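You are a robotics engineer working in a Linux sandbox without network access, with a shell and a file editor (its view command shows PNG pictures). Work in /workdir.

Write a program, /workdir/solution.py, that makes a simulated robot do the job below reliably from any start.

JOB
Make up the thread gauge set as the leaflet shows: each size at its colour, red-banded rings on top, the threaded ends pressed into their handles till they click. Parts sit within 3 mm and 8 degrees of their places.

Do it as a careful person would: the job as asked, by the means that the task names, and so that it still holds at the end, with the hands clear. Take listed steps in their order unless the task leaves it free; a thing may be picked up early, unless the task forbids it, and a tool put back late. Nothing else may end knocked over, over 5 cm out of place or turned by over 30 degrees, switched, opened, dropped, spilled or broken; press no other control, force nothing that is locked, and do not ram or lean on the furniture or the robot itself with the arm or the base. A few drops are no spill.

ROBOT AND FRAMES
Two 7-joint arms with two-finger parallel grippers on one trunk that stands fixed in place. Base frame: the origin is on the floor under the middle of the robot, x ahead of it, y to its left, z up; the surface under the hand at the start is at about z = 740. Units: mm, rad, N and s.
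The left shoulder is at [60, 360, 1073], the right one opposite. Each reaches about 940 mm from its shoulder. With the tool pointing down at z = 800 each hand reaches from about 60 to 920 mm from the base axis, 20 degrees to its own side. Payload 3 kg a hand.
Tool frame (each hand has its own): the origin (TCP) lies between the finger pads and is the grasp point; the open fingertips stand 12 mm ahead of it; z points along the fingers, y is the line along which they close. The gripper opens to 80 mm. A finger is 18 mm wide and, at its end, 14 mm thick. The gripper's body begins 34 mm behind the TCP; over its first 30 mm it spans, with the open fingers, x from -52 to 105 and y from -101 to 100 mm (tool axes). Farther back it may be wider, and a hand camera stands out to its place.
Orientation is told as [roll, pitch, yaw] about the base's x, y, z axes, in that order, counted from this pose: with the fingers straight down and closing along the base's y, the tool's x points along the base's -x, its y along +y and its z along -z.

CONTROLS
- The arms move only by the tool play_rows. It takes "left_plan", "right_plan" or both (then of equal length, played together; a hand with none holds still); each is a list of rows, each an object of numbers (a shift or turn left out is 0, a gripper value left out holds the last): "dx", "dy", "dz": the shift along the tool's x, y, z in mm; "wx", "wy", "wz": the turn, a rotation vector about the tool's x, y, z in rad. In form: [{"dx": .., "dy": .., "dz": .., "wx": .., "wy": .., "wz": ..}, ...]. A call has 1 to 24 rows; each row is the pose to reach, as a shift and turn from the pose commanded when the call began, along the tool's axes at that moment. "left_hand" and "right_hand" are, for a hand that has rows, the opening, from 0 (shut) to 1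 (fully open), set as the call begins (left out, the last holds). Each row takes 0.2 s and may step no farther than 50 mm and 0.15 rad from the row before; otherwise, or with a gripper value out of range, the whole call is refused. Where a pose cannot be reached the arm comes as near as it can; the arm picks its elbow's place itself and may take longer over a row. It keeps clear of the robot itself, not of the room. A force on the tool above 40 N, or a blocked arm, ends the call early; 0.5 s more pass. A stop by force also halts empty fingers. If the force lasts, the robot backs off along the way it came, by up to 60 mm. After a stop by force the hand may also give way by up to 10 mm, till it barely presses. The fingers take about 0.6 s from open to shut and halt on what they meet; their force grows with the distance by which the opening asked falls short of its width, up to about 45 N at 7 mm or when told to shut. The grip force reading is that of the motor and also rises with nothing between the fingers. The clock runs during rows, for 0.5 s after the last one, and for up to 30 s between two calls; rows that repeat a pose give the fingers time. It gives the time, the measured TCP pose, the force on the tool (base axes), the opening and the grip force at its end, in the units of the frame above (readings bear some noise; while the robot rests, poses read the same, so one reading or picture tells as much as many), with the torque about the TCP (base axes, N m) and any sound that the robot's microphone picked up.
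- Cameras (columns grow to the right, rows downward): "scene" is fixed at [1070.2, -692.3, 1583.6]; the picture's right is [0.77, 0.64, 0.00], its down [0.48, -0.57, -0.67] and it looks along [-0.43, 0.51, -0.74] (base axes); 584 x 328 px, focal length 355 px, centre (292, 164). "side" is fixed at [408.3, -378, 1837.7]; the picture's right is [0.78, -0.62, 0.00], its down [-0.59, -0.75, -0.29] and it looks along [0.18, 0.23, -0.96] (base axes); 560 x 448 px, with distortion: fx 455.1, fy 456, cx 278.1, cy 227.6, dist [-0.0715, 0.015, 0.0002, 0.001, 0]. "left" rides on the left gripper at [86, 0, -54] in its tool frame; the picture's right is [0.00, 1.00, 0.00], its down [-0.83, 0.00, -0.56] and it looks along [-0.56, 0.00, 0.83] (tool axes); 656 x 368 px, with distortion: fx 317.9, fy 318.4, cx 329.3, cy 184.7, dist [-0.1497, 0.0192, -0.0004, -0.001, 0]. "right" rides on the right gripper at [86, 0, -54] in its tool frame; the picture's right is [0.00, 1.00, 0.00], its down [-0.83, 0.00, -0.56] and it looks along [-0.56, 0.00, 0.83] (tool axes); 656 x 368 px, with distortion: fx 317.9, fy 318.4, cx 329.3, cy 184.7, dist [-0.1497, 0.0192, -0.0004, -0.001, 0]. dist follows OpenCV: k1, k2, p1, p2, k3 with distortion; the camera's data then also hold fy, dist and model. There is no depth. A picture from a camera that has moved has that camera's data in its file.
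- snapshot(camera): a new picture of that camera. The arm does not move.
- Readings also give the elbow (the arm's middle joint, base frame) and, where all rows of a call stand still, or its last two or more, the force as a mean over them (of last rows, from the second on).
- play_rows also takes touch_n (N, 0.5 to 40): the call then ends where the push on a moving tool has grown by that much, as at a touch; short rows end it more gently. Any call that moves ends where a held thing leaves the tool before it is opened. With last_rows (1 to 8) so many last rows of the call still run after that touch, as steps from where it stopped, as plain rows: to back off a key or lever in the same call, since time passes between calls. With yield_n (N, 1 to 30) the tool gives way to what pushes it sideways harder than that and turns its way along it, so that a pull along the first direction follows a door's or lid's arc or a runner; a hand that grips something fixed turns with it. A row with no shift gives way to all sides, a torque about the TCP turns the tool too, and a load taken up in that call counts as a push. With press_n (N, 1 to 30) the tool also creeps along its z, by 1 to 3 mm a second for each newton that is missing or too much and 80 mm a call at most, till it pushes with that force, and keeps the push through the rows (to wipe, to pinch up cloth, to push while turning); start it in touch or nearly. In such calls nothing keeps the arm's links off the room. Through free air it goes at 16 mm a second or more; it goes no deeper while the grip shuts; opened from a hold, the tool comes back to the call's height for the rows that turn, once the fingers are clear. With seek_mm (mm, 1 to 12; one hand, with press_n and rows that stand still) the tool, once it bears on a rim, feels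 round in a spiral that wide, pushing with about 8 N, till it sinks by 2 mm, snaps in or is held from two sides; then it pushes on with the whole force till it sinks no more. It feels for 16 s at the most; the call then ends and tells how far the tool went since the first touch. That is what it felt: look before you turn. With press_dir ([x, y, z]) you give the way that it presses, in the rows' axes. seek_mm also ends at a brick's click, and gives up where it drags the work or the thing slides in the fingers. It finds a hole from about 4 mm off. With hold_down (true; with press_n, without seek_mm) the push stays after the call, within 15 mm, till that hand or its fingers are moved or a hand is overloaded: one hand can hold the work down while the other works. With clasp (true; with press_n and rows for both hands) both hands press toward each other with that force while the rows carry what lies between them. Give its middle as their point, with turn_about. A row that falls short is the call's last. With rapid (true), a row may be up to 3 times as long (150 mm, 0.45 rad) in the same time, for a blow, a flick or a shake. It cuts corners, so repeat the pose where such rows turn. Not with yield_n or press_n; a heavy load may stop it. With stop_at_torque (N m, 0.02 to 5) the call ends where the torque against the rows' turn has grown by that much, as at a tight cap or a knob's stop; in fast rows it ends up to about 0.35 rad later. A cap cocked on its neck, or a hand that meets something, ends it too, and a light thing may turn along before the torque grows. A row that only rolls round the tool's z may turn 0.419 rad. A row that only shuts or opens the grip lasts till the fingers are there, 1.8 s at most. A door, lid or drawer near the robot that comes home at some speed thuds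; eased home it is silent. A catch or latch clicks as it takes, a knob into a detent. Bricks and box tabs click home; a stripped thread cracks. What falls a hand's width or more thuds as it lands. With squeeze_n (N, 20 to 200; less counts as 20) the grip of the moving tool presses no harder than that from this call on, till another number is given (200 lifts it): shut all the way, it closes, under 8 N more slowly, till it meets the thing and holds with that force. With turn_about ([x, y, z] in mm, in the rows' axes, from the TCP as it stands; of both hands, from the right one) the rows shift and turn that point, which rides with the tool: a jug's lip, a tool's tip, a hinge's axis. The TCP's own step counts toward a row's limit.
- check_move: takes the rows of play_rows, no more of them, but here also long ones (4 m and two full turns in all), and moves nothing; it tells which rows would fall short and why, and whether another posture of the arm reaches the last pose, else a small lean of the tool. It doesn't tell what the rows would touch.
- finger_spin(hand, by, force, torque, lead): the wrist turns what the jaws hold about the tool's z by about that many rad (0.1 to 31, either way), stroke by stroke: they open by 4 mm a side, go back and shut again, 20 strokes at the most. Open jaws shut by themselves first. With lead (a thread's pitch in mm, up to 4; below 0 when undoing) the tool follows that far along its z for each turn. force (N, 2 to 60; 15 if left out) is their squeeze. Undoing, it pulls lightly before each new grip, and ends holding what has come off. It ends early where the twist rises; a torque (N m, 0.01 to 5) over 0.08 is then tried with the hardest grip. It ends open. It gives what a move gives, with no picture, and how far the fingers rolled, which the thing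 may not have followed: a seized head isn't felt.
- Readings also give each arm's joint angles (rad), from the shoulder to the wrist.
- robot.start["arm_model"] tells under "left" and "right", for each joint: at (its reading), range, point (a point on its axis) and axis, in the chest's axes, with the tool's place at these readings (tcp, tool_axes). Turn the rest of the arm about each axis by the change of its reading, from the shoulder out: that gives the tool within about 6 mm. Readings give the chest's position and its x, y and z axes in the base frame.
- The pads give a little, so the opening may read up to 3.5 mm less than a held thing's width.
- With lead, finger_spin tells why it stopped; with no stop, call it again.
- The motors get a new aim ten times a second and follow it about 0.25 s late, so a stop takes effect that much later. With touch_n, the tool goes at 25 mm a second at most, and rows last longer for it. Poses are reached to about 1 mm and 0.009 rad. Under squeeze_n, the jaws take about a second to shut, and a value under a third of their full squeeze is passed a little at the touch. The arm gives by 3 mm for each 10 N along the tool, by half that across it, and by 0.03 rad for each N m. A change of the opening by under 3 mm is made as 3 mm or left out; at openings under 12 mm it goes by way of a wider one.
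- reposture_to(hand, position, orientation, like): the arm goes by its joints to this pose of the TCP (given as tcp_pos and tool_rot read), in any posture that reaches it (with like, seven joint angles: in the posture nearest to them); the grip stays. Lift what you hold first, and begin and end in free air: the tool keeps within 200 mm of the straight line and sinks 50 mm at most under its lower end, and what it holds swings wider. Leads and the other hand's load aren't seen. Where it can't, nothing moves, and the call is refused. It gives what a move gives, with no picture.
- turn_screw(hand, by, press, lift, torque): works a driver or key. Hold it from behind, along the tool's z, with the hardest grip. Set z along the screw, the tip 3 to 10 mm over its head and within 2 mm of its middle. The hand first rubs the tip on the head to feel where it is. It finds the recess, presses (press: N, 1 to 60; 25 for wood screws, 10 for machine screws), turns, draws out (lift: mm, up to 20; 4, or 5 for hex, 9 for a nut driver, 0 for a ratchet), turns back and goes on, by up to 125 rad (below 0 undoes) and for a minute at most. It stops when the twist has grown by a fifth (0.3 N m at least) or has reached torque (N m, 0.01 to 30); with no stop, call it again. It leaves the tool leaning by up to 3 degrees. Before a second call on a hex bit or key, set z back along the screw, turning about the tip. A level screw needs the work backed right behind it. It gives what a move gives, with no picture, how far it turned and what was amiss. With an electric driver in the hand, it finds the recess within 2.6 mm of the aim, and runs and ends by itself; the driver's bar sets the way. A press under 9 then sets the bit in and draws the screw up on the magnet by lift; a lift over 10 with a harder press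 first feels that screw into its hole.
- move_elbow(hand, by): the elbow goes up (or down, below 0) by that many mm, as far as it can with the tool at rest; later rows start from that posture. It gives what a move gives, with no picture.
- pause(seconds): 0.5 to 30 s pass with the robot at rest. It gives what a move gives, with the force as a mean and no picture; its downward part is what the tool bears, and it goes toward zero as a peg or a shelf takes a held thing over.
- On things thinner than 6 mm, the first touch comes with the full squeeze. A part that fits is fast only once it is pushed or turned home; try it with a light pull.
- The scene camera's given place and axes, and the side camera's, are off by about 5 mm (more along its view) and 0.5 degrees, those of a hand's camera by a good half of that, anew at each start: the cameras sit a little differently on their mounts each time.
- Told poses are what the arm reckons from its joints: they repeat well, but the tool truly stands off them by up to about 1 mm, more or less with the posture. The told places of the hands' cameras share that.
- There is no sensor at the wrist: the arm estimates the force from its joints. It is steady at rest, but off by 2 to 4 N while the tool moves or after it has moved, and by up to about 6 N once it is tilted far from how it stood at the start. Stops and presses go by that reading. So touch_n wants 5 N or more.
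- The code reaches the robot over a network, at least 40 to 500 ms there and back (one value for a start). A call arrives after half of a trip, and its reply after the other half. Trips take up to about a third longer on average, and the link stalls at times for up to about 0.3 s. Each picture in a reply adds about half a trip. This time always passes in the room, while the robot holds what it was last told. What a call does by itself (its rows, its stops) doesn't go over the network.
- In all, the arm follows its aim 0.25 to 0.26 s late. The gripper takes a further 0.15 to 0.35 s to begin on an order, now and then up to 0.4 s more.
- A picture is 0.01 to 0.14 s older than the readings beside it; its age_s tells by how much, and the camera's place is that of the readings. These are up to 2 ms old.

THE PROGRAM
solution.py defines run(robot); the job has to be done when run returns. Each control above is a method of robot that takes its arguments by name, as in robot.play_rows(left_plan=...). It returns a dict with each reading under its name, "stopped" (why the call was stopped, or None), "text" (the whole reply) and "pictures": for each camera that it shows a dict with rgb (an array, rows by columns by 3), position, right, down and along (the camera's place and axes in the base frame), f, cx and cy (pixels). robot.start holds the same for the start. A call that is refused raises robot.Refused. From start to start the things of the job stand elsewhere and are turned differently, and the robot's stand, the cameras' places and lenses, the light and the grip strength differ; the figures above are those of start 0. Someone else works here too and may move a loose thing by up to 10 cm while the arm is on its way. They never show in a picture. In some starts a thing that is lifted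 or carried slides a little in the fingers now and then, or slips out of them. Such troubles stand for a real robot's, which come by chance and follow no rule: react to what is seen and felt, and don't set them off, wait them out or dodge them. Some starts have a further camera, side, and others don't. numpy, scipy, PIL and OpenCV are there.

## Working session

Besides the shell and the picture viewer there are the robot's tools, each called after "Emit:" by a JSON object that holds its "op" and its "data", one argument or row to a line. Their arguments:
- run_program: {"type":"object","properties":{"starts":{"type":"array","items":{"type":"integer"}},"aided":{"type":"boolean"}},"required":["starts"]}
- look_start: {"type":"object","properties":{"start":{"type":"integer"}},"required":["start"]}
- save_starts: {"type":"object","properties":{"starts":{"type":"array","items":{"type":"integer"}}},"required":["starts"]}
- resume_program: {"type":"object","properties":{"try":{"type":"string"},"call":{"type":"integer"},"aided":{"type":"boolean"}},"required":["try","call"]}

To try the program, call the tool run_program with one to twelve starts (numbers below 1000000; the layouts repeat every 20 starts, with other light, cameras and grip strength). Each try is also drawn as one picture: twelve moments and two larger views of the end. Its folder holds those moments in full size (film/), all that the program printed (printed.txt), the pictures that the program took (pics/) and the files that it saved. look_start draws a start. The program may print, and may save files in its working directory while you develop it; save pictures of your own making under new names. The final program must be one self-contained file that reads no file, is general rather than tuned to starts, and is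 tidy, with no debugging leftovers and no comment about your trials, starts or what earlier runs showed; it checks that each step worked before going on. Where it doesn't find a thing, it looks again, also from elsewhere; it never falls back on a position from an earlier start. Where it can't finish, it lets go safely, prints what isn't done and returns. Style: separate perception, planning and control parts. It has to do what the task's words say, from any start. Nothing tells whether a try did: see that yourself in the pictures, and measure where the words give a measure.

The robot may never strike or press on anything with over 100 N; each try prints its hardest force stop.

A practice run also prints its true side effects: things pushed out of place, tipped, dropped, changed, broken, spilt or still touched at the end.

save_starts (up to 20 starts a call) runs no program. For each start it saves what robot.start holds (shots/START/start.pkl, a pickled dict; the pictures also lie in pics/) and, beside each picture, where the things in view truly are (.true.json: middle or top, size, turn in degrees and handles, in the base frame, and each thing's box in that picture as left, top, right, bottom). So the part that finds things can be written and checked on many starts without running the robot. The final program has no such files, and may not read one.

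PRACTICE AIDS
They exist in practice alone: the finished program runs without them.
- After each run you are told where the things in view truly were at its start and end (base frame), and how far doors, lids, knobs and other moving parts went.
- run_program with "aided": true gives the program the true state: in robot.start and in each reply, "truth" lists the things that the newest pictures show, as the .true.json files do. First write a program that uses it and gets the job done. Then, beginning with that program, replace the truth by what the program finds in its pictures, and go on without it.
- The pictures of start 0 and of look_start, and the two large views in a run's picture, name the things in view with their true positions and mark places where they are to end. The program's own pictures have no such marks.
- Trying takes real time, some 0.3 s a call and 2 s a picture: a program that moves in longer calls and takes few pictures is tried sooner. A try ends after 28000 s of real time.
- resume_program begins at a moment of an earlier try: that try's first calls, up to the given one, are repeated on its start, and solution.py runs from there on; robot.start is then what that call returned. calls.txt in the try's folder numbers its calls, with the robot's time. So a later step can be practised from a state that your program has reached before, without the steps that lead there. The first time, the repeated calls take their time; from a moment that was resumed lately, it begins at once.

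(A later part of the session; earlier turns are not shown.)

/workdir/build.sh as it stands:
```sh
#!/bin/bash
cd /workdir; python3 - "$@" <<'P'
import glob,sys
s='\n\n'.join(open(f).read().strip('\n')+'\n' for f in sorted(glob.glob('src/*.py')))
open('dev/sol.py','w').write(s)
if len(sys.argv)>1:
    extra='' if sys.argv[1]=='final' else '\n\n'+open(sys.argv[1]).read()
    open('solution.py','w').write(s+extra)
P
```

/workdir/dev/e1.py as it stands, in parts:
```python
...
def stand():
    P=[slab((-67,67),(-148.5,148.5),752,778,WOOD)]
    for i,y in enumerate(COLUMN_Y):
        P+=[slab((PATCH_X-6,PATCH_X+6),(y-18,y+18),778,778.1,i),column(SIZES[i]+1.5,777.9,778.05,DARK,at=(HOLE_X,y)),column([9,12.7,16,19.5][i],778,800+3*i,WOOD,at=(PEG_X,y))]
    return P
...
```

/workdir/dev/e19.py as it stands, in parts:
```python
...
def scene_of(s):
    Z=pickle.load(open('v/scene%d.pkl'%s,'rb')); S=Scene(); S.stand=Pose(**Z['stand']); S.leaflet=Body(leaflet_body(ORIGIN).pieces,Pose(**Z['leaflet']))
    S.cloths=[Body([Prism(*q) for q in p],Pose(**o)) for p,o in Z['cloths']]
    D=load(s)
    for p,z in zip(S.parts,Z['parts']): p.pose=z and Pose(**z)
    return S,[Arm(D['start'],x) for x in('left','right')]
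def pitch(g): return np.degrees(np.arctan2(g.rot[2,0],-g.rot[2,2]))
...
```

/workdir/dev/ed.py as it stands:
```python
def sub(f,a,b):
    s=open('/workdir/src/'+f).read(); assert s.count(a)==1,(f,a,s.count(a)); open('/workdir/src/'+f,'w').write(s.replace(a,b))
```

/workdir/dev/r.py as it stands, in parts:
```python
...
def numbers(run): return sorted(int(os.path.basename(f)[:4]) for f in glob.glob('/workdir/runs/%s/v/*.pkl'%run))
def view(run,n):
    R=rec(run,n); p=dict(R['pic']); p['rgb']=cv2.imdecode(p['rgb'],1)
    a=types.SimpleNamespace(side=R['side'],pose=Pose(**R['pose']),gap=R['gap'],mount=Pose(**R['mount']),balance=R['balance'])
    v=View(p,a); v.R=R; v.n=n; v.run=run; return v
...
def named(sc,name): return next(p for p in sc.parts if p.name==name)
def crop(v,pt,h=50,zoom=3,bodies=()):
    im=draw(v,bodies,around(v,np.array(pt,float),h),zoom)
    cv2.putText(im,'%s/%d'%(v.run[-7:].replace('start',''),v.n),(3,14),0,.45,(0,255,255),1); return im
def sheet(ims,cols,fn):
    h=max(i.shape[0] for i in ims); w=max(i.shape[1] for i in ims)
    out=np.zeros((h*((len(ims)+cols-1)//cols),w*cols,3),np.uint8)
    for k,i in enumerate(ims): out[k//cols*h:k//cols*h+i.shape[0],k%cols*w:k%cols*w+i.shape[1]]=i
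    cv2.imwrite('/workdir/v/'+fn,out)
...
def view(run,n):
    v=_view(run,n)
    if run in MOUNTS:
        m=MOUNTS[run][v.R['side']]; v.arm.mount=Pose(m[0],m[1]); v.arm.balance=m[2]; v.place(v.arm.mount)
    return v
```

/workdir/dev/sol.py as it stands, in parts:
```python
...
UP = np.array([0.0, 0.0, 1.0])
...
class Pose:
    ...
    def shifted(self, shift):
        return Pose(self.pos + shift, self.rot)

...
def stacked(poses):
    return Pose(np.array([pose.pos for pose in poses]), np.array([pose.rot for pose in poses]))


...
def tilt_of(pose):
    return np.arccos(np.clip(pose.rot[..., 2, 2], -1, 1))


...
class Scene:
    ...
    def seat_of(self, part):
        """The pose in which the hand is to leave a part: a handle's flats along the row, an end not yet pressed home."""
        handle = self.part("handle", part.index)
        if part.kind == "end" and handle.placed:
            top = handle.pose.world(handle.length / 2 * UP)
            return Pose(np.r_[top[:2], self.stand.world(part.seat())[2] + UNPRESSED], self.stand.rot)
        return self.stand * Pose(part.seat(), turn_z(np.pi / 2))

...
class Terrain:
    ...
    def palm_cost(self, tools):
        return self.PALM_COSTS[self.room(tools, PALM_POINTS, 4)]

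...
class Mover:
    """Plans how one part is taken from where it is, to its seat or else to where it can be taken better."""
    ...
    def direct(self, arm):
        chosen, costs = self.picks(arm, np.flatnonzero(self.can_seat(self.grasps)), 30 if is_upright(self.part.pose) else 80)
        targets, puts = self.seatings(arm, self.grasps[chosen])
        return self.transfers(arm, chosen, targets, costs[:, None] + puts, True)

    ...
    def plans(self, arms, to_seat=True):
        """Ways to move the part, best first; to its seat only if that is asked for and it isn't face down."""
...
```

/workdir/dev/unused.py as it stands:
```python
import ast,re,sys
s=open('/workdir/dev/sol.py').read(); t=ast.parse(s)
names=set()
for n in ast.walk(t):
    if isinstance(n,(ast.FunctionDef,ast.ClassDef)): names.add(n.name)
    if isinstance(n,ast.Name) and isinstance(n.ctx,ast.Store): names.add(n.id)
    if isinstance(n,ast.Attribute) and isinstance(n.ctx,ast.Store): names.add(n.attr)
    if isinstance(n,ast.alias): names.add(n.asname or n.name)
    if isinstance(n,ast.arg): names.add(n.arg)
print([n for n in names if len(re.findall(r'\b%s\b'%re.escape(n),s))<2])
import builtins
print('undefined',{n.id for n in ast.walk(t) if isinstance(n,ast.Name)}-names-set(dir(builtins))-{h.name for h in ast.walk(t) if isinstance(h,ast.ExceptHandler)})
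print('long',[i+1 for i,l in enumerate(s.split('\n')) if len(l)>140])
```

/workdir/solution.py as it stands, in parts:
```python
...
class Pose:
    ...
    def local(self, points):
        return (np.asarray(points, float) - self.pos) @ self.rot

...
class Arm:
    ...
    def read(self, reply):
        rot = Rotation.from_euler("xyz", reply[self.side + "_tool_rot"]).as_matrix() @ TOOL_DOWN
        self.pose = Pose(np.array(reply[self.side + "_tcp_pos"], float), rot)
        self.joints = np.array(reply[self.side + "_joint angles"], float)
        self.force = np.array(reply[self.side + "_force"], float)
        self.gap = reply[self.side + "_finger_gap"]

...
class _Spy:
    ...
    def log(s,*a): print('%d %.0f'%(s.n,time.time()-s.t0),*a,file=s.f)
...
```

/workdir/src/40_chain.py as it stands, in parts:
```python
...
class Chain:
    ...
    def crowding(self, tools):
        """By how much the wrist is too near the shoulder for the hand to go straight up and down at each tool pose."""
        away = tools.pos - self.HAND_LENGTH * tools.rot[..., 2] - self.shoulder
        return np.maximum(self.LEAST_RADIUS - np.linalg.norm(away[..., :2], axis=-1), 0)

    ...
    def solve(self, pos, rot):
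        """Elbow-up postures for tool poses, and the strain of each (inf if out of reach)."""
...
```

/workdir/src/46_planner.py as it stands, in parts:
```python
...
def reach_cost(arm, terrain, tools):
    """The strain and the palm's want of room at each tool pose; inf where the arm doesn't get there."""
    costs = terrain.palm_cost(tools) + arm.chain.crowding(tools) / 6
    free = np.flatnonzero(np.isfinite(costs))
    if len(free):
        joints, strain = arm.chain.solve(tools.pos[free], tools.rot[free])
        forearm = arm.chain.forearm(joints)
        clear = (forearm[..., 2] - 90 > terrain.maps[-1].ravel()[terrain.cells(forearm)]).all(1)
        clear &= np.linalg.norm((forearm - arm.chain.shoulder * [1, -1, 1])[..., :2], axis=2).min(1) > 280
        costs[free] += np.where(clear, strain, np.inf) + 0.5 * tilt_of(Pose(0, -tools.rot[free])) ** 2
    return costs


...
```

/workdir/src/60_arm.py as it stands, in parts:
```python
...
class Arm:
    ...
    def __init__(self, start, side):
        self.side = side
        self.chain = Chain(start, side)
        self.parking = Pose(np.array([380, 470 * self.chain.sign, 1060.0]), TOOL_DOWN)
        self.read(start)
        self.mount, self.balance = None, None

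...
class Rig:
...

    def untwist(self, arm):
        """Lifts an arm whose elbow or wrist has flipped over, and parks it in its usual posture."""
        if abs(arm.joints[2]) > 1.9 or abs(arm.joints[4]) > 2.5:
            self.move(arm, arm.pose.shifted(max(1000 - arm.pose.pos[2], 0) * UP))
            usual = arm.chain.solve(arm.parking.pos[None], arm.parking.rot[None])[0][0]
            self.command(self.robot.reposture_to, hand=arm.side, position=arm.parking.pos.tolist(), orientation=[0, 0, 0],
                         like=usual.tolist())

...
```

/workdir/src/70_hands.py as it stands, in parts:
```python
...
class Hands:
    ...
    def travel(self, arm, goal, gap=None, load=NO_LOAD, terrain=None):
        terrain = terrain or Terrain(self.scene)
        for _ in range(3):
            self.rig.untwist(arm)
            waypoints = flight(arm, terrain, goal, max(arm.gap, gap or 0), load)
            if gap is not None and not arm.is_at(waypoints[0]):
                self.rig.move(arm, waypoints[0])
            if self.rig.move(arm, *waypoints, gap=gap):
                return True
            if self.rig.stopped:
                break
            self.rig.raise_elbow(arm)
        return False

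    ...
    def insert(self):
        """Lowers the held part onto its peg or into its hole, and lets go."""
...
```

```bash
cd /workdir && cat > /tmp/e.py <<'E'
import sys; sys.path.insert(0,'/workdir/dev')
from ed import sub
sub('60_arm.py','''    def untwist(self, arm):
        """Lifts an arm whose elbow or wrist has flipped over, and parks it in its usual posture."""
        if abs(arm.joints[2]) > 1.9 or abs(arm.joints[4]) > 2.5:''','''    def untwist(self, arm, stuck=False):
        """Lifts an arm whose wrist has flipped over, or that is stuck with its elbow aside, and parks it in its usual posture."""
        if abs(arm.joints[4]) > 2.5 or (stuck and abs(arm.joints[2]) > 1.2):''')
sub('70_hands.py','''        for _ in range(3):
            self.rig.untwist(arm)
''','''        for attempt in range(3):
            self.rig.untwist(arm, stuck=attempt == 2)
''')
E
python3 /tmp/e.py; ./build.sh dev/t_log.py; cat > dev/e47.py <<'E'
from e19 import *
np.set_printoptions(precision=2,suppress=True,linewidth=200)
S,A=scene_of(7)
for p in S.parts[:4]: p.pose=S.seat_of(p); p.placed=True
p=S.parts[7]; print(p.pose.pos,np.degrees(tilt_of(p.pose))); M=Mover(S,p); a=A[1]
for b in M.direct(a)[:60:6]+M.plans(A)[:6]:
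    t=p.pose*b.grasp; u=b.target*b.grasp; T=stacked([t,t.shifted(60*UP),t.shifted(100*UP)]); q,s=a.chain.solve(T.pos,T.rot)
    print(b.to_seat,round(b.cost,1),'b%d'%pitch(b.grasp),t.rot[:,2],'crowd',a.chain.crowding(t).round(),a.chain.crowding(u).round(),s,q[1],'palm',M.now.palm_cost(stacked([t])),M.done.palm_cost(stacked([u])))
E
python3 dev/e47.py
```

```text
[ 325.61 -314.13  758.48] 25.323599068429782
True 11.1 b24 [ 0.07 -0.21 -0.98] crowd 52.0 0.0 [0.56  inf  inf] [ 0.03 -0.22  0.1   2.94 -0.78  0.28  0.41] palm [0.] [0.]
True 11.2 b-24 [ 0.07 -0.21 -0.98] crowd 52.0 0.0 [0.56  inf  inf] [ 0.04 -0.21  0.09  2.94 -0.79  0.28 -2.72] palm [0.] [0.]
True 11.5 b24 [ 0.07 -0.21 -0.98] crowd 52.0 0.0 [0.56  inf  inf] [ 0.03 -0.22  0.1   2.94 -0.78  0.28  0.41] palm [0.] [0.]
True 11.7 b-24 [ 0.07 -0.21 -0.98] crowd 52.0 0.0 [0.56  inf  inf] [ 0.04 -0.21  0.09  2.94 -0.79  0.28 -2.72] palm [0.] [0.]
True 12.0 b-24 [ 0.03 -0.11 -0.99] crowd 52.0 0.0 [0.58  inf  inf] [ 0.11 -0.28  0.03  2.94 -0.42  0.26 -2.83] palm [0.] [0.]
True 12.0 b24 [ 0.03 -0.11 -0.99] crowd 51.0 0.0 [0.62  inf  inf] [ 0.1  -0.26  0.03  2.94 -0.44  0.25  0.33] palm [0.] [0.]
True 12.0 b24 [ 0.03 -0.11 -0.99] crowd 52.0 0.0 [0.58  inf  inf] [ 0.11 -0.28  0.03  2.94 -0.42  0.26  0.31] palm [0.] [0.]
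True 12.1 b-24 [ 0.03 -0.11 -0.99] crowd 51.0 0.0 [0.62  inf  inf] [ 0.1  -0.25  0.03  2.94 -0.44  0.25 -2.81] palm [0.] [0.]
True 12.1 b24 [ 0.03 -0.11 -0.99] crowd 52.0 0.0 [0.58  inf  inf] [ 0.11 -0.28  0.03  2.94 -0.42  0.26  0.31] palm [0.] [0.]
True 12.2 b24 [ 0.03 -0.11 -0.99] crowd 51.0 0.0 [0.62  inf  inf] [ 0.1  -0.26  0.03  2.94 -0.44  0.25  0.33] palm [0.] [0.]
False 9.1 b24 [ 0.07 -0.21 -0.98] crowd 52.0 0.0 [0.56  inf  inf] [ 0.03 -0.22  0.1   2.94 -0.78  0.28  0.41] palm [0.] [0.]
False 9.1 b24 [ 0.07 -0.21 -0.98] crowd 52.0 0.0 [0.56  inf  inf] [ 0.03 -0.22  0.1   2.94 -0.78  0.28  0.41] palm [0.] [0.4]
False 9.2 b24 [ 0.07 -0.21 -0.98] crowd 52.0 0.0 [0.56  inf  inf] [ 0.03 -0.22  0.1   2.94 -0.78  0.28  0.41] palm [0.] [0.]
False 9.3 b24 [ 0.07 -0.21 -0.98] crowd 52.0 0.0 [0.56  inf  inf] [ 0.03 -0.22  0.1   2.94 -0.78  0.28  0.41] palm [0.] [1.2]
False 9.3 b24 [ 0.07 -0.21 -0.98] crowd 52.0 0.0 [0.56  inf  inf] [ 0.03 -0.22  0.1   2.94 -0.78  0.28  0.41] palm [0.] [0.]
False 9.3 b-24 [ 0.07 -0.21 -0.98] crowd 52.0 0.0 [0.56  inf  inf] [ 0.04 -0.21  0.09  2.94 -0.79  0.28 -2.72] palm [0.] [0.4]
```

```bash
cd /workdir && cat > /tmp/e.py <<'E'
import sys; sys.path.insert(0,'/workdir/dev')
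from ed import sub
sub('60_arm.py','np.array([380, 470 * self.chain.sign, 1060.0])','np.array([330, 600 * self.chain.sign, 1060.0])')
sub('46_planner.py','''        clear &= np.linalg.norm((forearm - arm.chain.shoulder * [1, -1, 1])[..., :2], axis=2).min(1) > 280
''','''        for own in (arm.chain.shoulder, arm.parking.pos):
            clear &= np.linalg.norm((forearm - own * [1, -1, 1])[..., :2], axis=2).min(1) > 245
''')
sub('46_planner.py','''    """The strain and the palm's want of room at each tool pose; inf where the arm doesn't get there."""''','''    """The strain and the palm's want of room at each tool pose; inf where it is out of reach or too near the other arm."""''')
E
python3 /tmp/e.py; ./build.sh dev/t_log.py; python3 dev/e47.py | tail -6; (python3 dev/e19.py 0 2 3 5 7 8 9 10 > /tmp/a.txt 2>&1 & python3 dev/e19.py 11 12 13 15 16 18 19 > /tmp/b.txt 2>&1; wait); cat /tmp/a.txt /tmp/b.txt
```

```text
True 2.2 b-12 [ 0.25 -0.11 -0.96] crowd 94.0 0.0 [0.71  inf  inf] [ 0.02 -0.54  0.    2.94 -0.88  0.14 -2.75] palm [0.] [0.]
True 2.2 b-12 [ 0.25 -0.11 -0.96] crowd 94.0 0.0 [0.71  inf  inf] [ 0.02 -0.54  0.    2.94 -0.88  0.14 -2.75] palm [0.] [0.]
True 2.2 b-12 [ 0.25 -0.11 -0.96] crowd 94.0 0.0 [0.71  inf  inf] [ 0.02 -0.54  0.    2.94 -0.88  0.14 -2.75] palm [0.] [0.]
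True 2.3 b-12 [ 0.25 -0.11 -0.96] crowd 94.0 0.0 [0.71  inf  inf] [ 0.02 -0.54  0.    2.94 -0.88  0.14 -2.75] palm [0.] [0.]
True 2.3 b-12 [ 0.25 -0.11 -0.96] crowd 94.0 0.0 [0.71  inf  inf] [ 0.02 -0.54  0.    2.94 -0.88  0.14 -2.75] palm [0.] [0.]
True 2.3 b-12 [ 0.25 -0.11 -0.96] crowd 94.0 0.0 [0.71  inf  inf] [ 0.02 -0.54  0.    2.94 -0.88  0.14 -2.75] palm [0.] [0.]
0 28 E12> l8.3 b89 o8 h-16 w6 | E20> r6.4 b-89 o8 h9 w20
2 27 E20> r7.4 b180 o8 h0 w43 | E24> r7.0 b180 o8 h0 w45
3 28 H16> l10.9 b180 o2 h0 w75 | E12> l8.3 b89 o8 h-16 w6 | E16> l7.6 b-82 o4 h-1 w16 | E20 r4.9 b82 o8 h19 a-14
5 29 H24> r9.6 b180 o2 h0 w75 | E12> l8.4 b-89 o8 h-16 w6
7 31 E12 l5.4 b82 o2 h9 a-135 | E16> l7.7 b180 o8 h0 w41 | E20> r7.4 b180 o8 h0 w43
8 32 N16 l2.7 b24 o8 h10 a179 | E12> l8.5 b180 o8 h0 w39 | E16> l7.8 b180 o8 h0 w41 | E24> r7.1 b180 o8 h0 w45
9 18 E20> r7.7 b180 o8 h0 w43
10 16 E12> l8.5 b180 o8 h0 w39 | E16> l7.3 b89 o8 h-1 w16
11 22 H20> r6.8 b89 o8 h-34 w19 | E12 l4.6 b82 o8 h9 a-119
12 30 H20> r9.6 b180 o2 h0 w75 | H24> r6.3 b-105 o8 h19 w33 | E12> l8.3 b180 o8 h0 w39 | E16> l7.6 b180 o8 h0 w41
13 29 E12 l6.2 b82 o4 h19 a-119 | E16> l7.8 b180 o8 h0 w41 | E20> r7.5 b-89 o8 h-22 w11 | E24> r7.0 b180 o8 h0 w45
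15 24 E12 l4.6 b82 o8 h9 a-105 | E20> r8.4 b110 o8 h0 w44
16 26 H16> l6.5 b-82 o9 h11 w24
18 27 H20> r7.2 b-89 o8 h-34 w19 | H24> r6.6 b-105 o8 h19 w33 | E20> r6.5 b89 o8 h4 w20
19 26 H16> l6.9 b-89 o9 h0 w24 | E16> l10.7 b90 o4 h0 w42
```

```bash
cd /workdir; python3 dev/unused.py; cat dev/chk.py | head -30
```

```text
['__mul__', '__add__']
undefined set()
long []
# summary of a run's logs
import sys,glob,re
for d in sorted(glob.glob('/workdir/runs/%s_*'%sys.argv[1])):
    print('##',d.split('/')[-1]); name=''
    for l in open(d+'/log.txt'):
        if m:=re.search(r'== (.*) clock',l): name=m[1]
        if re.search(r'SETBACK|MAKE ROOM|END|Traceback|seek_mm|review .* False|limit at 40|left the|pressed False',l): print('  ',name,'|',re.sub(r' +',' ',l.strip())[:130])
    L=open(d+'/log.txt').read(); print('   surveys',L.count('SURVEY'),'snaps',L.count('pressed True'),'asides',L.count('set_down'))
```

Emit:
{"op": "run_program", "data": {
  "starts": [87,82,84,70,71,73],
  "aided": false
}}

```text
start 87: the program ran to its end; ended at 1135 s after 546 calls; force stops 1, the hardest at 40 N; side effects: none; picture: runs/029_start87/film.png
truly, at the start (base frame, mm): twelve millimetre go ring middle [282.0, 180.0, 747.0], turned -52.0 degrees; twelve millimetre no-go ring middle [490.0, 257.0, 757.0], turned -4.0 degrees; yellow plug gauge handle middle [555.0, 240.0, 791.0], turned -90.0 degrees; sixteen millimetre go ring middle [468.0, 165.0, 760.0], turned -90.0 degrees; sixteen millimetre no-go ring middle [402.0, 239.0, 758.0], turned -17.0 degrees; green plug gauge handle middle [561.0, 110.0, 789.0], turned -21.0 degrees; twenty millimetre go ring middle [305.0, -167.0, 755.0], turned 165.0 degrees; twenty millimetre no-go ring middle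 [468.0, -323.0, 758.0], turned -90.0 degrees; blue plug gauge handle middle [535.0, -354.0, 789.0], turned -95.0 degrees; twenty-four millimetre go ring middle [468.0, -235.0, 762.0], turned -90.0 degrees; twenty-four millimetre no-go ring middle [326.0, -314.0, 758.0], turned 28.0 degrees; purple plug gauge handle middle [534.0, -275.0, 790.0], turned 59.0 degrees; twelve millimetre go end middle [465.0, 323.0, 758.0], turned -168.0 degrees; sixteen millimetre go end middle [405.0, 303.0, 760.0], turned -129.0 degrees; twenty millimetre go end middle [476.0, -415.0, 762.0], turned 11.0 degrees; twenty-four millimetre go end middle [372.0, -424.0, 764.0], turned 26.0 degrees
truly, at the end (base frame, mm): twelve millimetre go ring middle [442.0, 77.0, 785.0], turned -53.0 degrees; twelve millimetre no-go ring middle [442.0, 77.0, 797.0], turned -3.0 degrees; yellow plug gauge handle middle [503.0, 78.0, 800.0], turned -90.0 degrees; sixteen millimetre go ring middle [442.0, 15.0, 786.0], turned -105.0 degrees; sixteen millimetre no-go ring middle [442.0, 15.0, 800.0], turned -17.0 degrees; green plug gauge handle middle [503.0, 14.0, 800.0], turned -29.0 degrees; twenty millimetre go ring middle [442.0, -56.0, 787.0], turned 169.0 degrees; twenty millimetre no-go ring middle [442.0, -56.0, 802.0], turned -90.0 degrees; blue plug gauge handle middle [502.0, -56.0, 800.0], turned -90.0 degrees; twenty-four millimetre go ring middle [442.0, -134.0, 788.0], turned -75.0 degrees; twenty-four millimetre no-go ring middle [442.0, -134.0, 805.0], turned 132.0 degrees; purple plug gauge handle middle [502.0, -134.0, 800.0], turned 30.0 degrees; twelve millimetre go end middle [482.0, 117.0, 758.0], turned -96.0 degrees; sixteen millimetre go end middle [503.0, 14.0, 843.0],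 turned 116.0 degrees; twenty millimetre go end middle [502.0, -56.0, 844.0], turned 93.0 degrees; twenty-four millimetre go end middle [502.0, -134.0, 845.0], turned -12.0 degrees
M12 end: it slipped out of the fingers.
M12 end: there is no room to take it.
M12 end: there is no room to take it.
M12 end: there is no room to take it.
M12 end: there is no room to take it.
M12 end: there is no room to take it.
M12 end: there is no room to take it.
M12 end: there is no room to take it.
M12 end: there is no room to take it.
M12 end: there is no room to take it.
Not done: M12 end.

start 82: the program ran to its end; ended at 776 s after 437 calls; force stops 0; side effects: none; picture: runs/029_start82/film.png
truly, at the start (base frame, mm): twelve millimetre go ring middle [450.0, 139.0, 747.0], turned 25.0 degrees; twelve millimetre no-go ring middle [618.0, 203.0, 757.0], turned -90.0 degrees; yellow plug gauge handle middle [705.0, 190.0, 791.0], turned -90.0 degrees; sixteen millimetre go ring middle [618.0, 115.0, 760.0], turned -90.0 degrees; sixteen millimetre no-go ring middle [532.0, 203.0, 758.0], turned -90.0 degrees; green plug gauge handle middle [733.0, 91.0, 789.0], turned -128.0 degrees; twenty millimetre go ring middle [461.0, -331.0, 756.0], turned 177.0 degrees; twenty millimetre no-go ring middle [618.0, -373.0, 758.0], turned -90.0 degrees; blue plug gauge handle middle [754.0, -391.0, 777.0], turned -72.0 degrees; twenty-four millimetre go ring middle [618.0, -285.0, 762.0], turned -90.0 degrees; twenty-four millimetre no-go ring middle [532.0, -373.0, 759.0], turned -90.0 degrees; purple plug gauge handle middle [707.0, -231.0, 789.0], turned 170.0 degrees; twelve millimetre go end middle [670.0, 235.0, 758.0], turned -81.0 degrees; sixteen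 millimetre go end middle [515.0, 278.0, 760.0], turned -151.0 degrees; twenty millimetre go end middle [624.0, -464.0, 762.0], turned 176.0 degrees; twenty-four millimetre go end middle [596.0, -472.0, 764.0], turned 144.0 degrees
truly, at the end (base frame, mm): twelve millimetre go ring middle [593.0, 28.0, 785.0], turned 26.0 degrees; twelve millimetre no-go ring middle [592.0, 28.0, 797.0], turned -89.0 degrees; yellow plug gauge handle middle [653.0, 28.0, 800.0], turned -150.0 degrees; sixteen millimetre go ring middle [592.0, -34.0, 786.0], turned -91.0 degrees; sixteen millimetre no-go ring middle [593.0, -35.0, 800.0], turned -89.0 degrees; green plug gauge handle middle [652.0, -34.0, 800.0], turned -90.0 degrees; twenty millimetre go ring middle [593.0, -105.0, 787.0], turned 177.0 degrees; twenty millimetre no-go ring middle [593.0, -106.0, 802.0], turned -90.0 degrees; blue plug gauge handle middle [653.0, -106.0, 800.0], turned -91.0 degrees; twenty-four millimetre go ring middle [593.0, -183.0, 788.0], turned -89.0 degrees; twenty-four millimetre no-go ring middle [593.0, -184.0, 805.0], turned -79.0 degrees; purple plug gauge handle middle [653.0, -184.0, 800.0], turned 150.0 degrees; twelve millimetre go end middle [653.0, 28.0, 842.0], turned 40.0 degrees; sixteen millimetre go end middle [652.0, -34.0, 843.0], turned 72.0 degrees; twenty millimetre go end middle [653.0, -106.0, 844.0], turned -58.0 degrees; twenty-four millimetre go end middle [653.0, -184.0, 845.0], turned 11.0 degrees
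M24 no-go ring: it slipped out of the fingers.
M12 no-go ring: it slipped out of the fingers.
The set is made up.

start 84: the program ran to its end; ended at 802 s after 437 calls; force stops 0; side effects: none; picture: runs/029_start84/film.png
truly, at the start (base frame, mm): twelve millimetre go ring middle [414.0, 111.0, 759.0], turned 11.0 degrees; twelve millimetre no-go ring middle [487.0, 204.0, 757.0], turned -134.0 degrees; yellow plug gauge handle middle [605.0, 190.0, 791.0], turned -90.0 degrees; sixteen millimetre go ring middle [518.0, 115.0, 760.0], turned -90.0 degrees; sixteen millimetre no-go ring middle [326.0, 147.0, 746.0], turned 177.0 degrees; green plug gauge handle middle [635.0, 130.0, 789.0], turned -119.0 degrees; twenty millimetre go ring middle [402.0, -232.0, 761.0], turned 171.0 degrees; twenty millimetre no-go ring middle [518.0, -373.0, 758.0], turned -90.0 degrees; blue plug gauge handle middle [693.0, -296.0, 752.0], turned 86.0 degrees; twenty-four millimetre go ring middle [518.0, -285.0, 762.0], turned -90.0 degrees; twenty-four millimetre no-go ring middle [371.0, -378.0, 756.0], turned 154.0 degrees; purple plug gauge handle middle [695.0, -259.0, 754.0], turned 169.0 degrees; twelve millimetre go end middle [561.0, 314.0, 758.0], turned 28.0 degrees; sixteen millimetre go end middle [388.0, 226.0, 760.0], turned -88.0 degrees; twenty millimetre go end middle [582.0, -409.0, 762.0], turned 125.0 degrees; twenty-four millimetre go end middle [428.0, -473.0, 764.0], turned -43.0 degrees
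truly, at the end (base frame, mm): twelve millimetre go ring middle [493.0, 27.0, 785.0], turned 11.0 degrees; twelve millimetre no-go ring middle [493.0, 27.0, 797.0], turned -134.0 degrees; yellow plug gauge handle middle [552.0, 28.0, 800.0], turned -90.0 degrees; sixteen millimetre go ring middle [493.0, -35.0, 786.0], turned -90.0 degrees; sixteen millimetre no-go ring middle [492.0, -36.0, 800.0], turned -180.0 degrees; green plug gauge handle middle [553.0, -36.0, 800.0], turned -89.0 degrees; twenty millimetre go ring middle [493.0, -106.0, 787.0], turned 170.0 degrees; twenty millimetre no-go ring middle [493.0, -107.0, 802.0], turned -90.0 degrees; blue plug gauge handle middle [553.0, -107.0, 800.0], turned -150.0 degrees; twenty-four millimetre go ring middle [492.0, -184.0, 788.0], turned -91.0 degrees; twenty-four millimetre no-go ring middle [492.0, -184.0, 805.0], turned -175.0 degrees; purple plug gauge handle middle [552.0, -185.0, 800.0], turned -30.0 degrees; twelve millimetre go end middle [552.0, 28.0, 842.0], turned 79.0 degrees; sixteen millimetre go end middle [553.0, -36.0, 843.0], turned -176.0 degrees; twenty millimetre go end middle [553.0, -107.0, 844.0], turned 166.0 degrees; twenty-four millimetre go end middle [552.0, -185.0, 845.0], turned -27.0 degrees
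The set is made up.

start 70: the program ran to its end; ended at 809 s after 416 calls; force stops 1, the hardest at 40 N; side effects: none; picture: runs/029_start70/film.png
truly, at the start (base frame, mm): twelve millimetre go ring middle [420.0, 204.0, 759.0], turned 26.0 degrees; twelve millimetre no-go ring middle [518.0, 303.0, 757.0], turned -90.0 degrees; yellow plug gauge handle middle [605.0, 290.0, 791.0], turned -90.0 degrees; sixteen millimetre go ring middle [536.0, 201.0, 760.0], turned 83.0 degrees; sixteen millimetre no-go ring middle [369.0, 295.0, 754.0], turned -37.0 degrees; green plug gauge handle middle [631.0, 169.0, 789.0], turned -46.0 degrees; twenty millimetre go ring middle [361.0, -227.0, 756.0], turned 38.0 degrees; twenty millimetre no-go ring middle [514.0, -265.0, 758.0], turned 20.0 degrees; blue plug gauge handle middle [620.0, -306.0, 789.0], turned -98.0 degrees; twenty-four millimetre go ring middle [518.0, -185.0, 762.0], turned -90.0 degrees; twenty-four millimetre no-go ring middle [344.0, -318.0, 747.0], turned -76.0 degrees; purple plug gauge handle middle [605.0, -190.0, 791.0], turned -90.0 degrees; twelve millimetre go end middle [571.0, 413.0, 758.0], turned -121.0 degrees; sixteen millimetre go end middle [496.0, 409.0, 760.0], turned -1.0 degrees; twenty millimetre go end middle [555.0, -350.0, 775.0], turned -90.0 degrees; twenty-four millimetre go end middle [470.0, -350.0, 776.0], turned -90.0 degrees
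truly, at the end (base frame, mm): twelve millimetre go ring middle [493.0, 129.0, 785.0], turned 25.0 degrees; twelve millimetre no-go ring middle [493.0, 128.0, 797.0], turned -91.0 degrees; yellow plug gauge handle middle [553.0, 128.0, 800.0], turned -90.0 degrees; sixteen millimetre go ring middle [493.0, 65.0, 786.0], turned 97.0 degrees; sixteen millimetre no-go ring middle [493.0, 65.0, 800.0], turned -34.0 degrees; green plug gauge handle middle [553.0, 66.0, 800.0], turned -30.0 degrees; twenty millimetre go ring middle [493.0, -6.0, 787.0], turned 36.0 degrees; twenty millimetre no-go ring middle [493.0, -6.0, 802.0], turned 20.0 degrees; blue plug gauge handle middle [552.0, -6.0, 800.0], turned -90.0 degrees; twenty-four millimetre go ring middle [493.0, -84.0, 788.0], turned -84.0 degrees; twenty-four millimetre no-go ring middle [493.0, -84.0, 805.0], turned -75.0 degrees; purple plug gauge handle middle [552.0, -84.0, 800.0], turned -90.0 degrees; twelve millimetre go end middle [553.0, 128.0, 842.0], turned 118.0 degrees; sixteen millimetre go end middle [553.0, 66.0, 843.0], turned 45.0 degrees; twenty millimetre go end middle [552.0, -6.0, 844.0], turned -91.0 degrees; twenty-four millimetre go end middle [552.0, -84.0, 845.0], turned -90.0 degrees
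The set is made up.

start 71: the program ran to its end; ended at 873 s after 425 calls; force stops 0; side effects: none; picture: runs/029_start71/film.png
truly, at the start (base frame, mm): twelve millimetre go ring middle [310.0, 151.0, 747.0], turned 96.0 degrees; twelve millimetre no-go ring middle [428.0, 282.0, 757.0], turned 157.0 degrees; yellow plug gauge handle middle [555.0, 290.0, 791.0], turned -90.0 degrees; sixteen millimetre go ring middle [468.0, 215.0, 760.0], turned -90.0 degrees; sixteen millimetre no-go ring middle [294.0, 252.0, 746.0], turned -16.0 degrees; green plug gauge handle middle [562.0, 132.0, 789.0], turned 114.0 degrees; twenty millimetre go ring middle [288.0, -168.0, 749.0], turned 168.0 degrees; twenty millimetre no-go ring middle [468.0, -273.0, 758.0], turned -90.0 degrees; blue plug gauge handle middle [555.0, -340.0, 764.0], turned 3.0 degrees; twenty-four millimetre go ring middle [468.0, -185.0, 762.0], turned -90.0 degrees; twenty-four millimetre no-go ring middle [350.0, -271.0, 759.0], turned -116.0 degrees; purple plug gauge handle middle [555.0, -190.0, 791.0], turned -90.0 degrees; twelve millimetre go end middle [472.0, 401.0, 758.0], turned -90.0 degrees; sixteen millimetre go end middle [375.0, 364.0, 760.0], turned 4.0 degrees; twenty millimetre go end middle [505.0, -350.0, 775.0], turned -90.0 degrees; twenty-four millimetre go end middle [448.0, -380.0, 764.0], turned -30.0 degrees
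truly, at the end (base frame, mm): twelve millimetre go ring middle [443.0, 128.0, 785.0], turned 96.0 degrees; twelve millimetre no-go ring middle [443.0, 128.0, 797.0], turned 157.0 degrees; yellow plug gauge handle middle [502.0, 128.0, 800.0], turned -90.0 degrees; sixteen millimetre go ring middle [442.0, 65.0, 786.0], turned -90.0 degrees; sixteen millimetre no-go ring middle [443.0, 65.0, 800.0], turned -16.0 degrees; green plug gauge handle middle [503.0, 65.0, 800.0], turned 90.0 degrees; twenty millimetre go ring middle [443.0, -6.0, 787.0], turned -179.0 degrees; twenty millimetre no-go ring middle [442.0, -6.0, 802.0], turned -90.0 degrees; blue plug gauge handle middle [503.0, -6.0, 800.0], turned -31.0 degrees; twenty-four millimetre go ring middle [442.0, -84.0, 788.0], turned -89.0 degrees; twenty-four millimetre no-go ring middle [443.0, -84.0, 805.0], turned -115.0 degrees; purple plug gauge handle middle [502.0, -85.0, 800.0], turned -90.0 degrees; twelve millimetre go end middle [502.0, 128.0, 842.0], turned 49.0 degrees; sixteen millimetre go end middle [503.0, 65.0, 843.0], turned 11.0 degrees; twenty millimetre go end middle [503.0, -6.0, 844.0], turned -90.0 degrees; twenty-four millimetre go end middle [502.0, -85.0, 845.0], turned 33.0 degrees
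The set is made up.

start 73: the program ran to its end; ended at 877 s after 437 calls; force stops 0; side effects: none; picture: runs/029_start73/film.png
truly, at the start (base frame, mm): twelve millimetre go ring middle [461.0, 83.0, 753.0], turned 174.0 degrees; twelve millimetre no-go ring middle [645.0, 205.0, 757.0], turned 157.0 degrees; yellow plug gauge handle middle [705.0, 190.0, 791.0], turned -90.0 degrees; sixteen millimetre go ring middle [601.0, 129.0, 760.0], turned 106.0 degrees; sixteen millimetre no-go ring middle [449.0, 162.0, 746.0], turned 67.0 degrees; green plug gauge handle middle [705.0, 120.0, 791.0], turned -90.0 degrees; twenty millimetre go ring middle [494.0, -213.0, 761.0], turned -154.0 degrees; twenty millimetre no-go ring middle [631.0, -371.0, 758.0], turned -168.0 degrees; blue plug gauge handle middle [705.0, -360.0, 791.0], turned -90.0 degrees; twenty-four millimetre go ring middle [618.0, -285.0, 762.0], turned -90.0 degrees; twenty-four millimetre no-go ring middle [441.0, -318.0, 747.0], turned -12.0 degrees; purple plug gauge handle middle [725.0, -243.0, 789.0], turned 169.0 degrees; twelve millimetre go end middle [675.0, 311.0, 758.0], turned -123.0 degrees; sixteen millimetre go end middle [535.0, 283.0, 760.0], turned -11.0 degrees; twenty millimetre go end middle [625.0, -456.0, 762.0], turned -14.0 degrees; twenty-four millimetre go end middle [571.0, -422.0, 764.0], turned -90.0 degrees
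truly, at the end (base frame, mm): twelve millimetre go ring middle [593.0, 27.0, 785.0], turned 177.0 degrees; twelve millimetre no-go ring middle [593.0, 28.0, 797.0], turned 172.0 degrees; yellow plug gauge handle middle [653.0, 28.0, 800.0], turned -150.0 degrees; sixteen millimetre go ring middle [592.0, -36.0, 786.0], turned 105.0 degrees; sixteen millimetre no-go ring middle [592.0, -36.0, 800.0], turned 53.0 degrees; green plug gauge handle middle [653.0, -35.0, 800.0], turned -89.0 degrees; twenty millimetre go ring middle [592.0, -106.0, 787.0], turned -156.0 degrees; twenty millimetre no-go ring middle [592.0, -106.0, 802.0], turned -167.0 degrees; blue plug gauge handle middle [652.0, -106.0, 800.0], turned -90.0 degrees; twenty-four millimetre go ring middle [592.0, -184.0, 788.0], turned -76.0 degrees; twenty-four millimetre no-go ring middle [592.0, -185.0, 805.0], turned -11.0 degrees; purple plug gauge handle middle [652.0, -185.0, 800.0], turned 150.0 degrees; twelve millimetre go end middle [653.0, 28.0, 843.0], turned 50.0 degrees; sixteen millimetre go end middle [653.0, -35.0, 843.0], turned 27.0 degrees; twenty millimetre go end middle [652.0, -106.0, 844.0], turned -4.0 degrees; twenty-four millimetre go end middle [652.0, -185.0, 845.0], turned -54.0 degrees
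The set is made up.
```

```bash
cd /workdir; ./build.sh final; python3 dev/chk.py 029 | cut -c1-170 | head -60; grep -E "reposture|repo|short" runs/029_*/log.txt | grep -v check | cut -c1-200 | head; python3 - <<'E'
import sys; sys.path.insert(0,'/workdir/dev')
from r import *
run='029_start87'; N=numbers(run); ims=[]
L=open('/workdir/runs/%s/log.txt'%run).read().split('\n')
i=next(k for k,l in enumerate(L) if 'slipped' in l); print('\n'.join(l[:170] for l in L[i-8:i+12])); n=int(L[i].split()[0])
for k in [k for k in N if k>n][:4]:
    v=view(run,k); ims.append(cv2.resize(crop(v,(482,117,758),60,3),(400,400)))
sheet(ims,4,'m.png')
sc=scene_of(v); p=named(sc,'M12 end'); print(k,p.pose and (sc.stand.local(p.pose.pos),p.pose.rot[:,2]))
E
```

```text
## 029_start70
   M24 go ring | 83 269 review M24 go ring False [-0.4] [ 517.9 -184.9 761.7] t0 seat
   M24 go ring | 85 273 review M24 go ring False [-0.4] [ 517.9 -184.9 761.7] t0 seat
   M16 no-go ring | 161 440 play l {'press_n': 10, 'seek_mm': 3} [492.3 64.6 810.7] F [-1. -0.3 0.4] g 44.3 stopped in row 5 (left hand): it sank and 
   M24 end | 366 1155 play r {'press_n': 20} [553.5 -83.2 880.3] F [-0.4 0.9 1.7] g 10.1 stopped in row 6 (right hand): the force on the tool p
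   INSPECT | 416 1350 END 809.0 MB 403 cpu 109
   surveys 1 snaps 4 asides 2
## 029_start71
   M24 go ring | 87 279 review M24 go ring False [-0.4] [ 467.1 -184.8 762.2] t1 seat
   M24 go ring | 91 287 review M24 go ring False [-0.4] [ 467.1 -184.8 762.2] t1 seat
   INSPECT | 425 1456 END 873.1 MB 443 cpu 105
   surveys 1 snaps 4 asides 1
## 029_start73
   M12 go ring | 28 150 review M12 go ring False [-0.37] [460.9 82.7 753.3] t18 seat
   M12 go ring | 30 154 review M12 go ring False [-0.39] [460.9 82.7 753.3] t18 seat
   INSPECT | 437 1497 END 876.7 MB 411 cpu 116
   surveys 1 snaps 4 asides 3
## 029_start82
   M24 no-go ring | 109 301 play r {} [ 590.9 -184.9 872.9] F [ 1.4 -2.2 -0.5] g 16.0 stopped in row 9 (right hand): the held thing left the tool; the
   M24 no-go ring | 110 302 SETBACK it slipped out of the fingers
   M12 no-go ring | 180 460 play l {} [604.6 112.3 828. ] F [-0.9 -0.5 -2. ] g 0.0 stopped in row 6 (left hand): the held thing left the tool; the com
   M12 no-go ring | 181 461 SETBACK it slipped out of the fingers
   INSPECT | 437 1311 END 775.8 MB 407 cpu 120
   surveys 1 snaps 4 asides 2
## 029_start84
   M16 no-go ring | 142 380 review M16 no-go ring False [-0.4] [325.2 147.1 746.5] t0 seat
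   M16 no-go ring | 144 383 review M16 no-go ring False [-0.4] [325.2 147.1 746.5] t0 seat
   M24 handle | 248 657 play r {'press_n': 10, 'seek_mm': 3} [ 552.7 -186.9 829.2] F [ 0.5 -0.3 4.2] g 33.1 stopped in row 5 (right hand): it sank
   INSPECT | 437 1357 END 801.5 MB 414 cpu 109
   surveys 1 snaps 4 asides 3
## 029_start87
   M24 end | 298 954 play r {'press_n': 28} [ 503.3 -135. 880.1] F [ 0.3 -2. 2.3] g 10.0 stopped in row 3 (right hand): the force on the tool p
   M12 end | 407 1417 play l {} [489.9 182.5 870.3] F [1.6 0.4 0.5] g 0.0 stopped in row 17 (left hand): the held thing left the tool; the comm
   M12 end | 408 1418 SETBACK it slipped out of the fingers
   M12 end | 414 1435 SETBACK there is no room to take it
   M12 end | 414 1435 MAKE ROOM
   M12 end | 421 1451 SETBACK there is no room to take it
   M12 end | 421 1451 MAKE ROOM
   M12 end | 445 1495 SETBACK there is no room to take it
   M12 end | 445 1495 MAKE ROOM
   M12 end | 452 1513 SETBACK there is no room to take it
   M12 end | 452 1513 MAKE ROOM
   M12 end | 459 1531 SETBACK there is no room to take it
   M12 end | 459 1531 MAKE ROOM
   M12 end | 484 1577 SETBACK there is no room to take it
   M12 end | 484 1577 MAKE ROOM
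   M12 end | 490 1596 SETBACK there is no room to take it
   M12 end | 490 1596 MAKE ROOM
   M12 end | 497 1613 SETBACK there is no room to take it
   M12 end | 497 1613 MAKE ROOM
   M12 end | 521 1659 SETBACK there is no room to take it
   M12 end | 521 1659 MAKE ROOM
   INSPECT | 546 1712 END 1135.1 MB 448 cpu 178
   surveys 4 snaps 3 asides 3
397 1376   review M16 end True [0.47, 0.33] [502.6  15.2 844.3] t0 seat [ 0.2 -0.1  0.4] 
397 1376 == M12 end clock 808.3
399 1380   review M12 end True [0.33, 0.31] [464.8 323.7 758. ] t90 seat  
400 1384   plan M12 end left seat c5.4 b82 o2.4 w12.0 h9 az-135
402 1389   review M12 end True [0.48, 0.37] [464.6 323.9 758. ] t90 seat  
404 1393     play l {'touch_n': 8.0} [463.1 333.2 765.7] F [0.3 3.2 1.1] g 17.0   
406 1411   picked gap 10.4 q [-0.6  0.3  0.5  2.7 -0.1  0.1 -1.3]
407 1417     play l {} [489.9 182.5 870.3] F [1.6 0.4 0.5] g 0.0 stopped in row 17 (left hand): the held thing left the tool; the commanded pose is now the measured one t
408 1418   SETBACK it slipped out of the fingers
412 1428   SEEK M12 end [481.4 117.3 758. ] t90
412 1428 == M12 end clock 844.1
414 1434   review M12 end True [0.27, 0.23] [481.7 117.6 758. ] t90 seat  
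414 1435   SETBACK there is no room to take it
414 1435   MAKE ROOM
418 1443     move l {'by': 200} [474.6 123.  938.7] F [0.3 0.  1.2] g 79.9   
419 1445   SEEK M12 end [482. 118. 758.] t90
419 1445 == M12 end clock 862.6
421 1449   review M12 end True [0.21, 0.2] [481.5 117.9 758. ] t90 seat  
421 1451   SETBACK there is no room to take it
421 1451   MAKE ROOM
416 (array([ 20.96, 151.95, 757.94]), array([-0.99,  0.13,  0.  ]))
```

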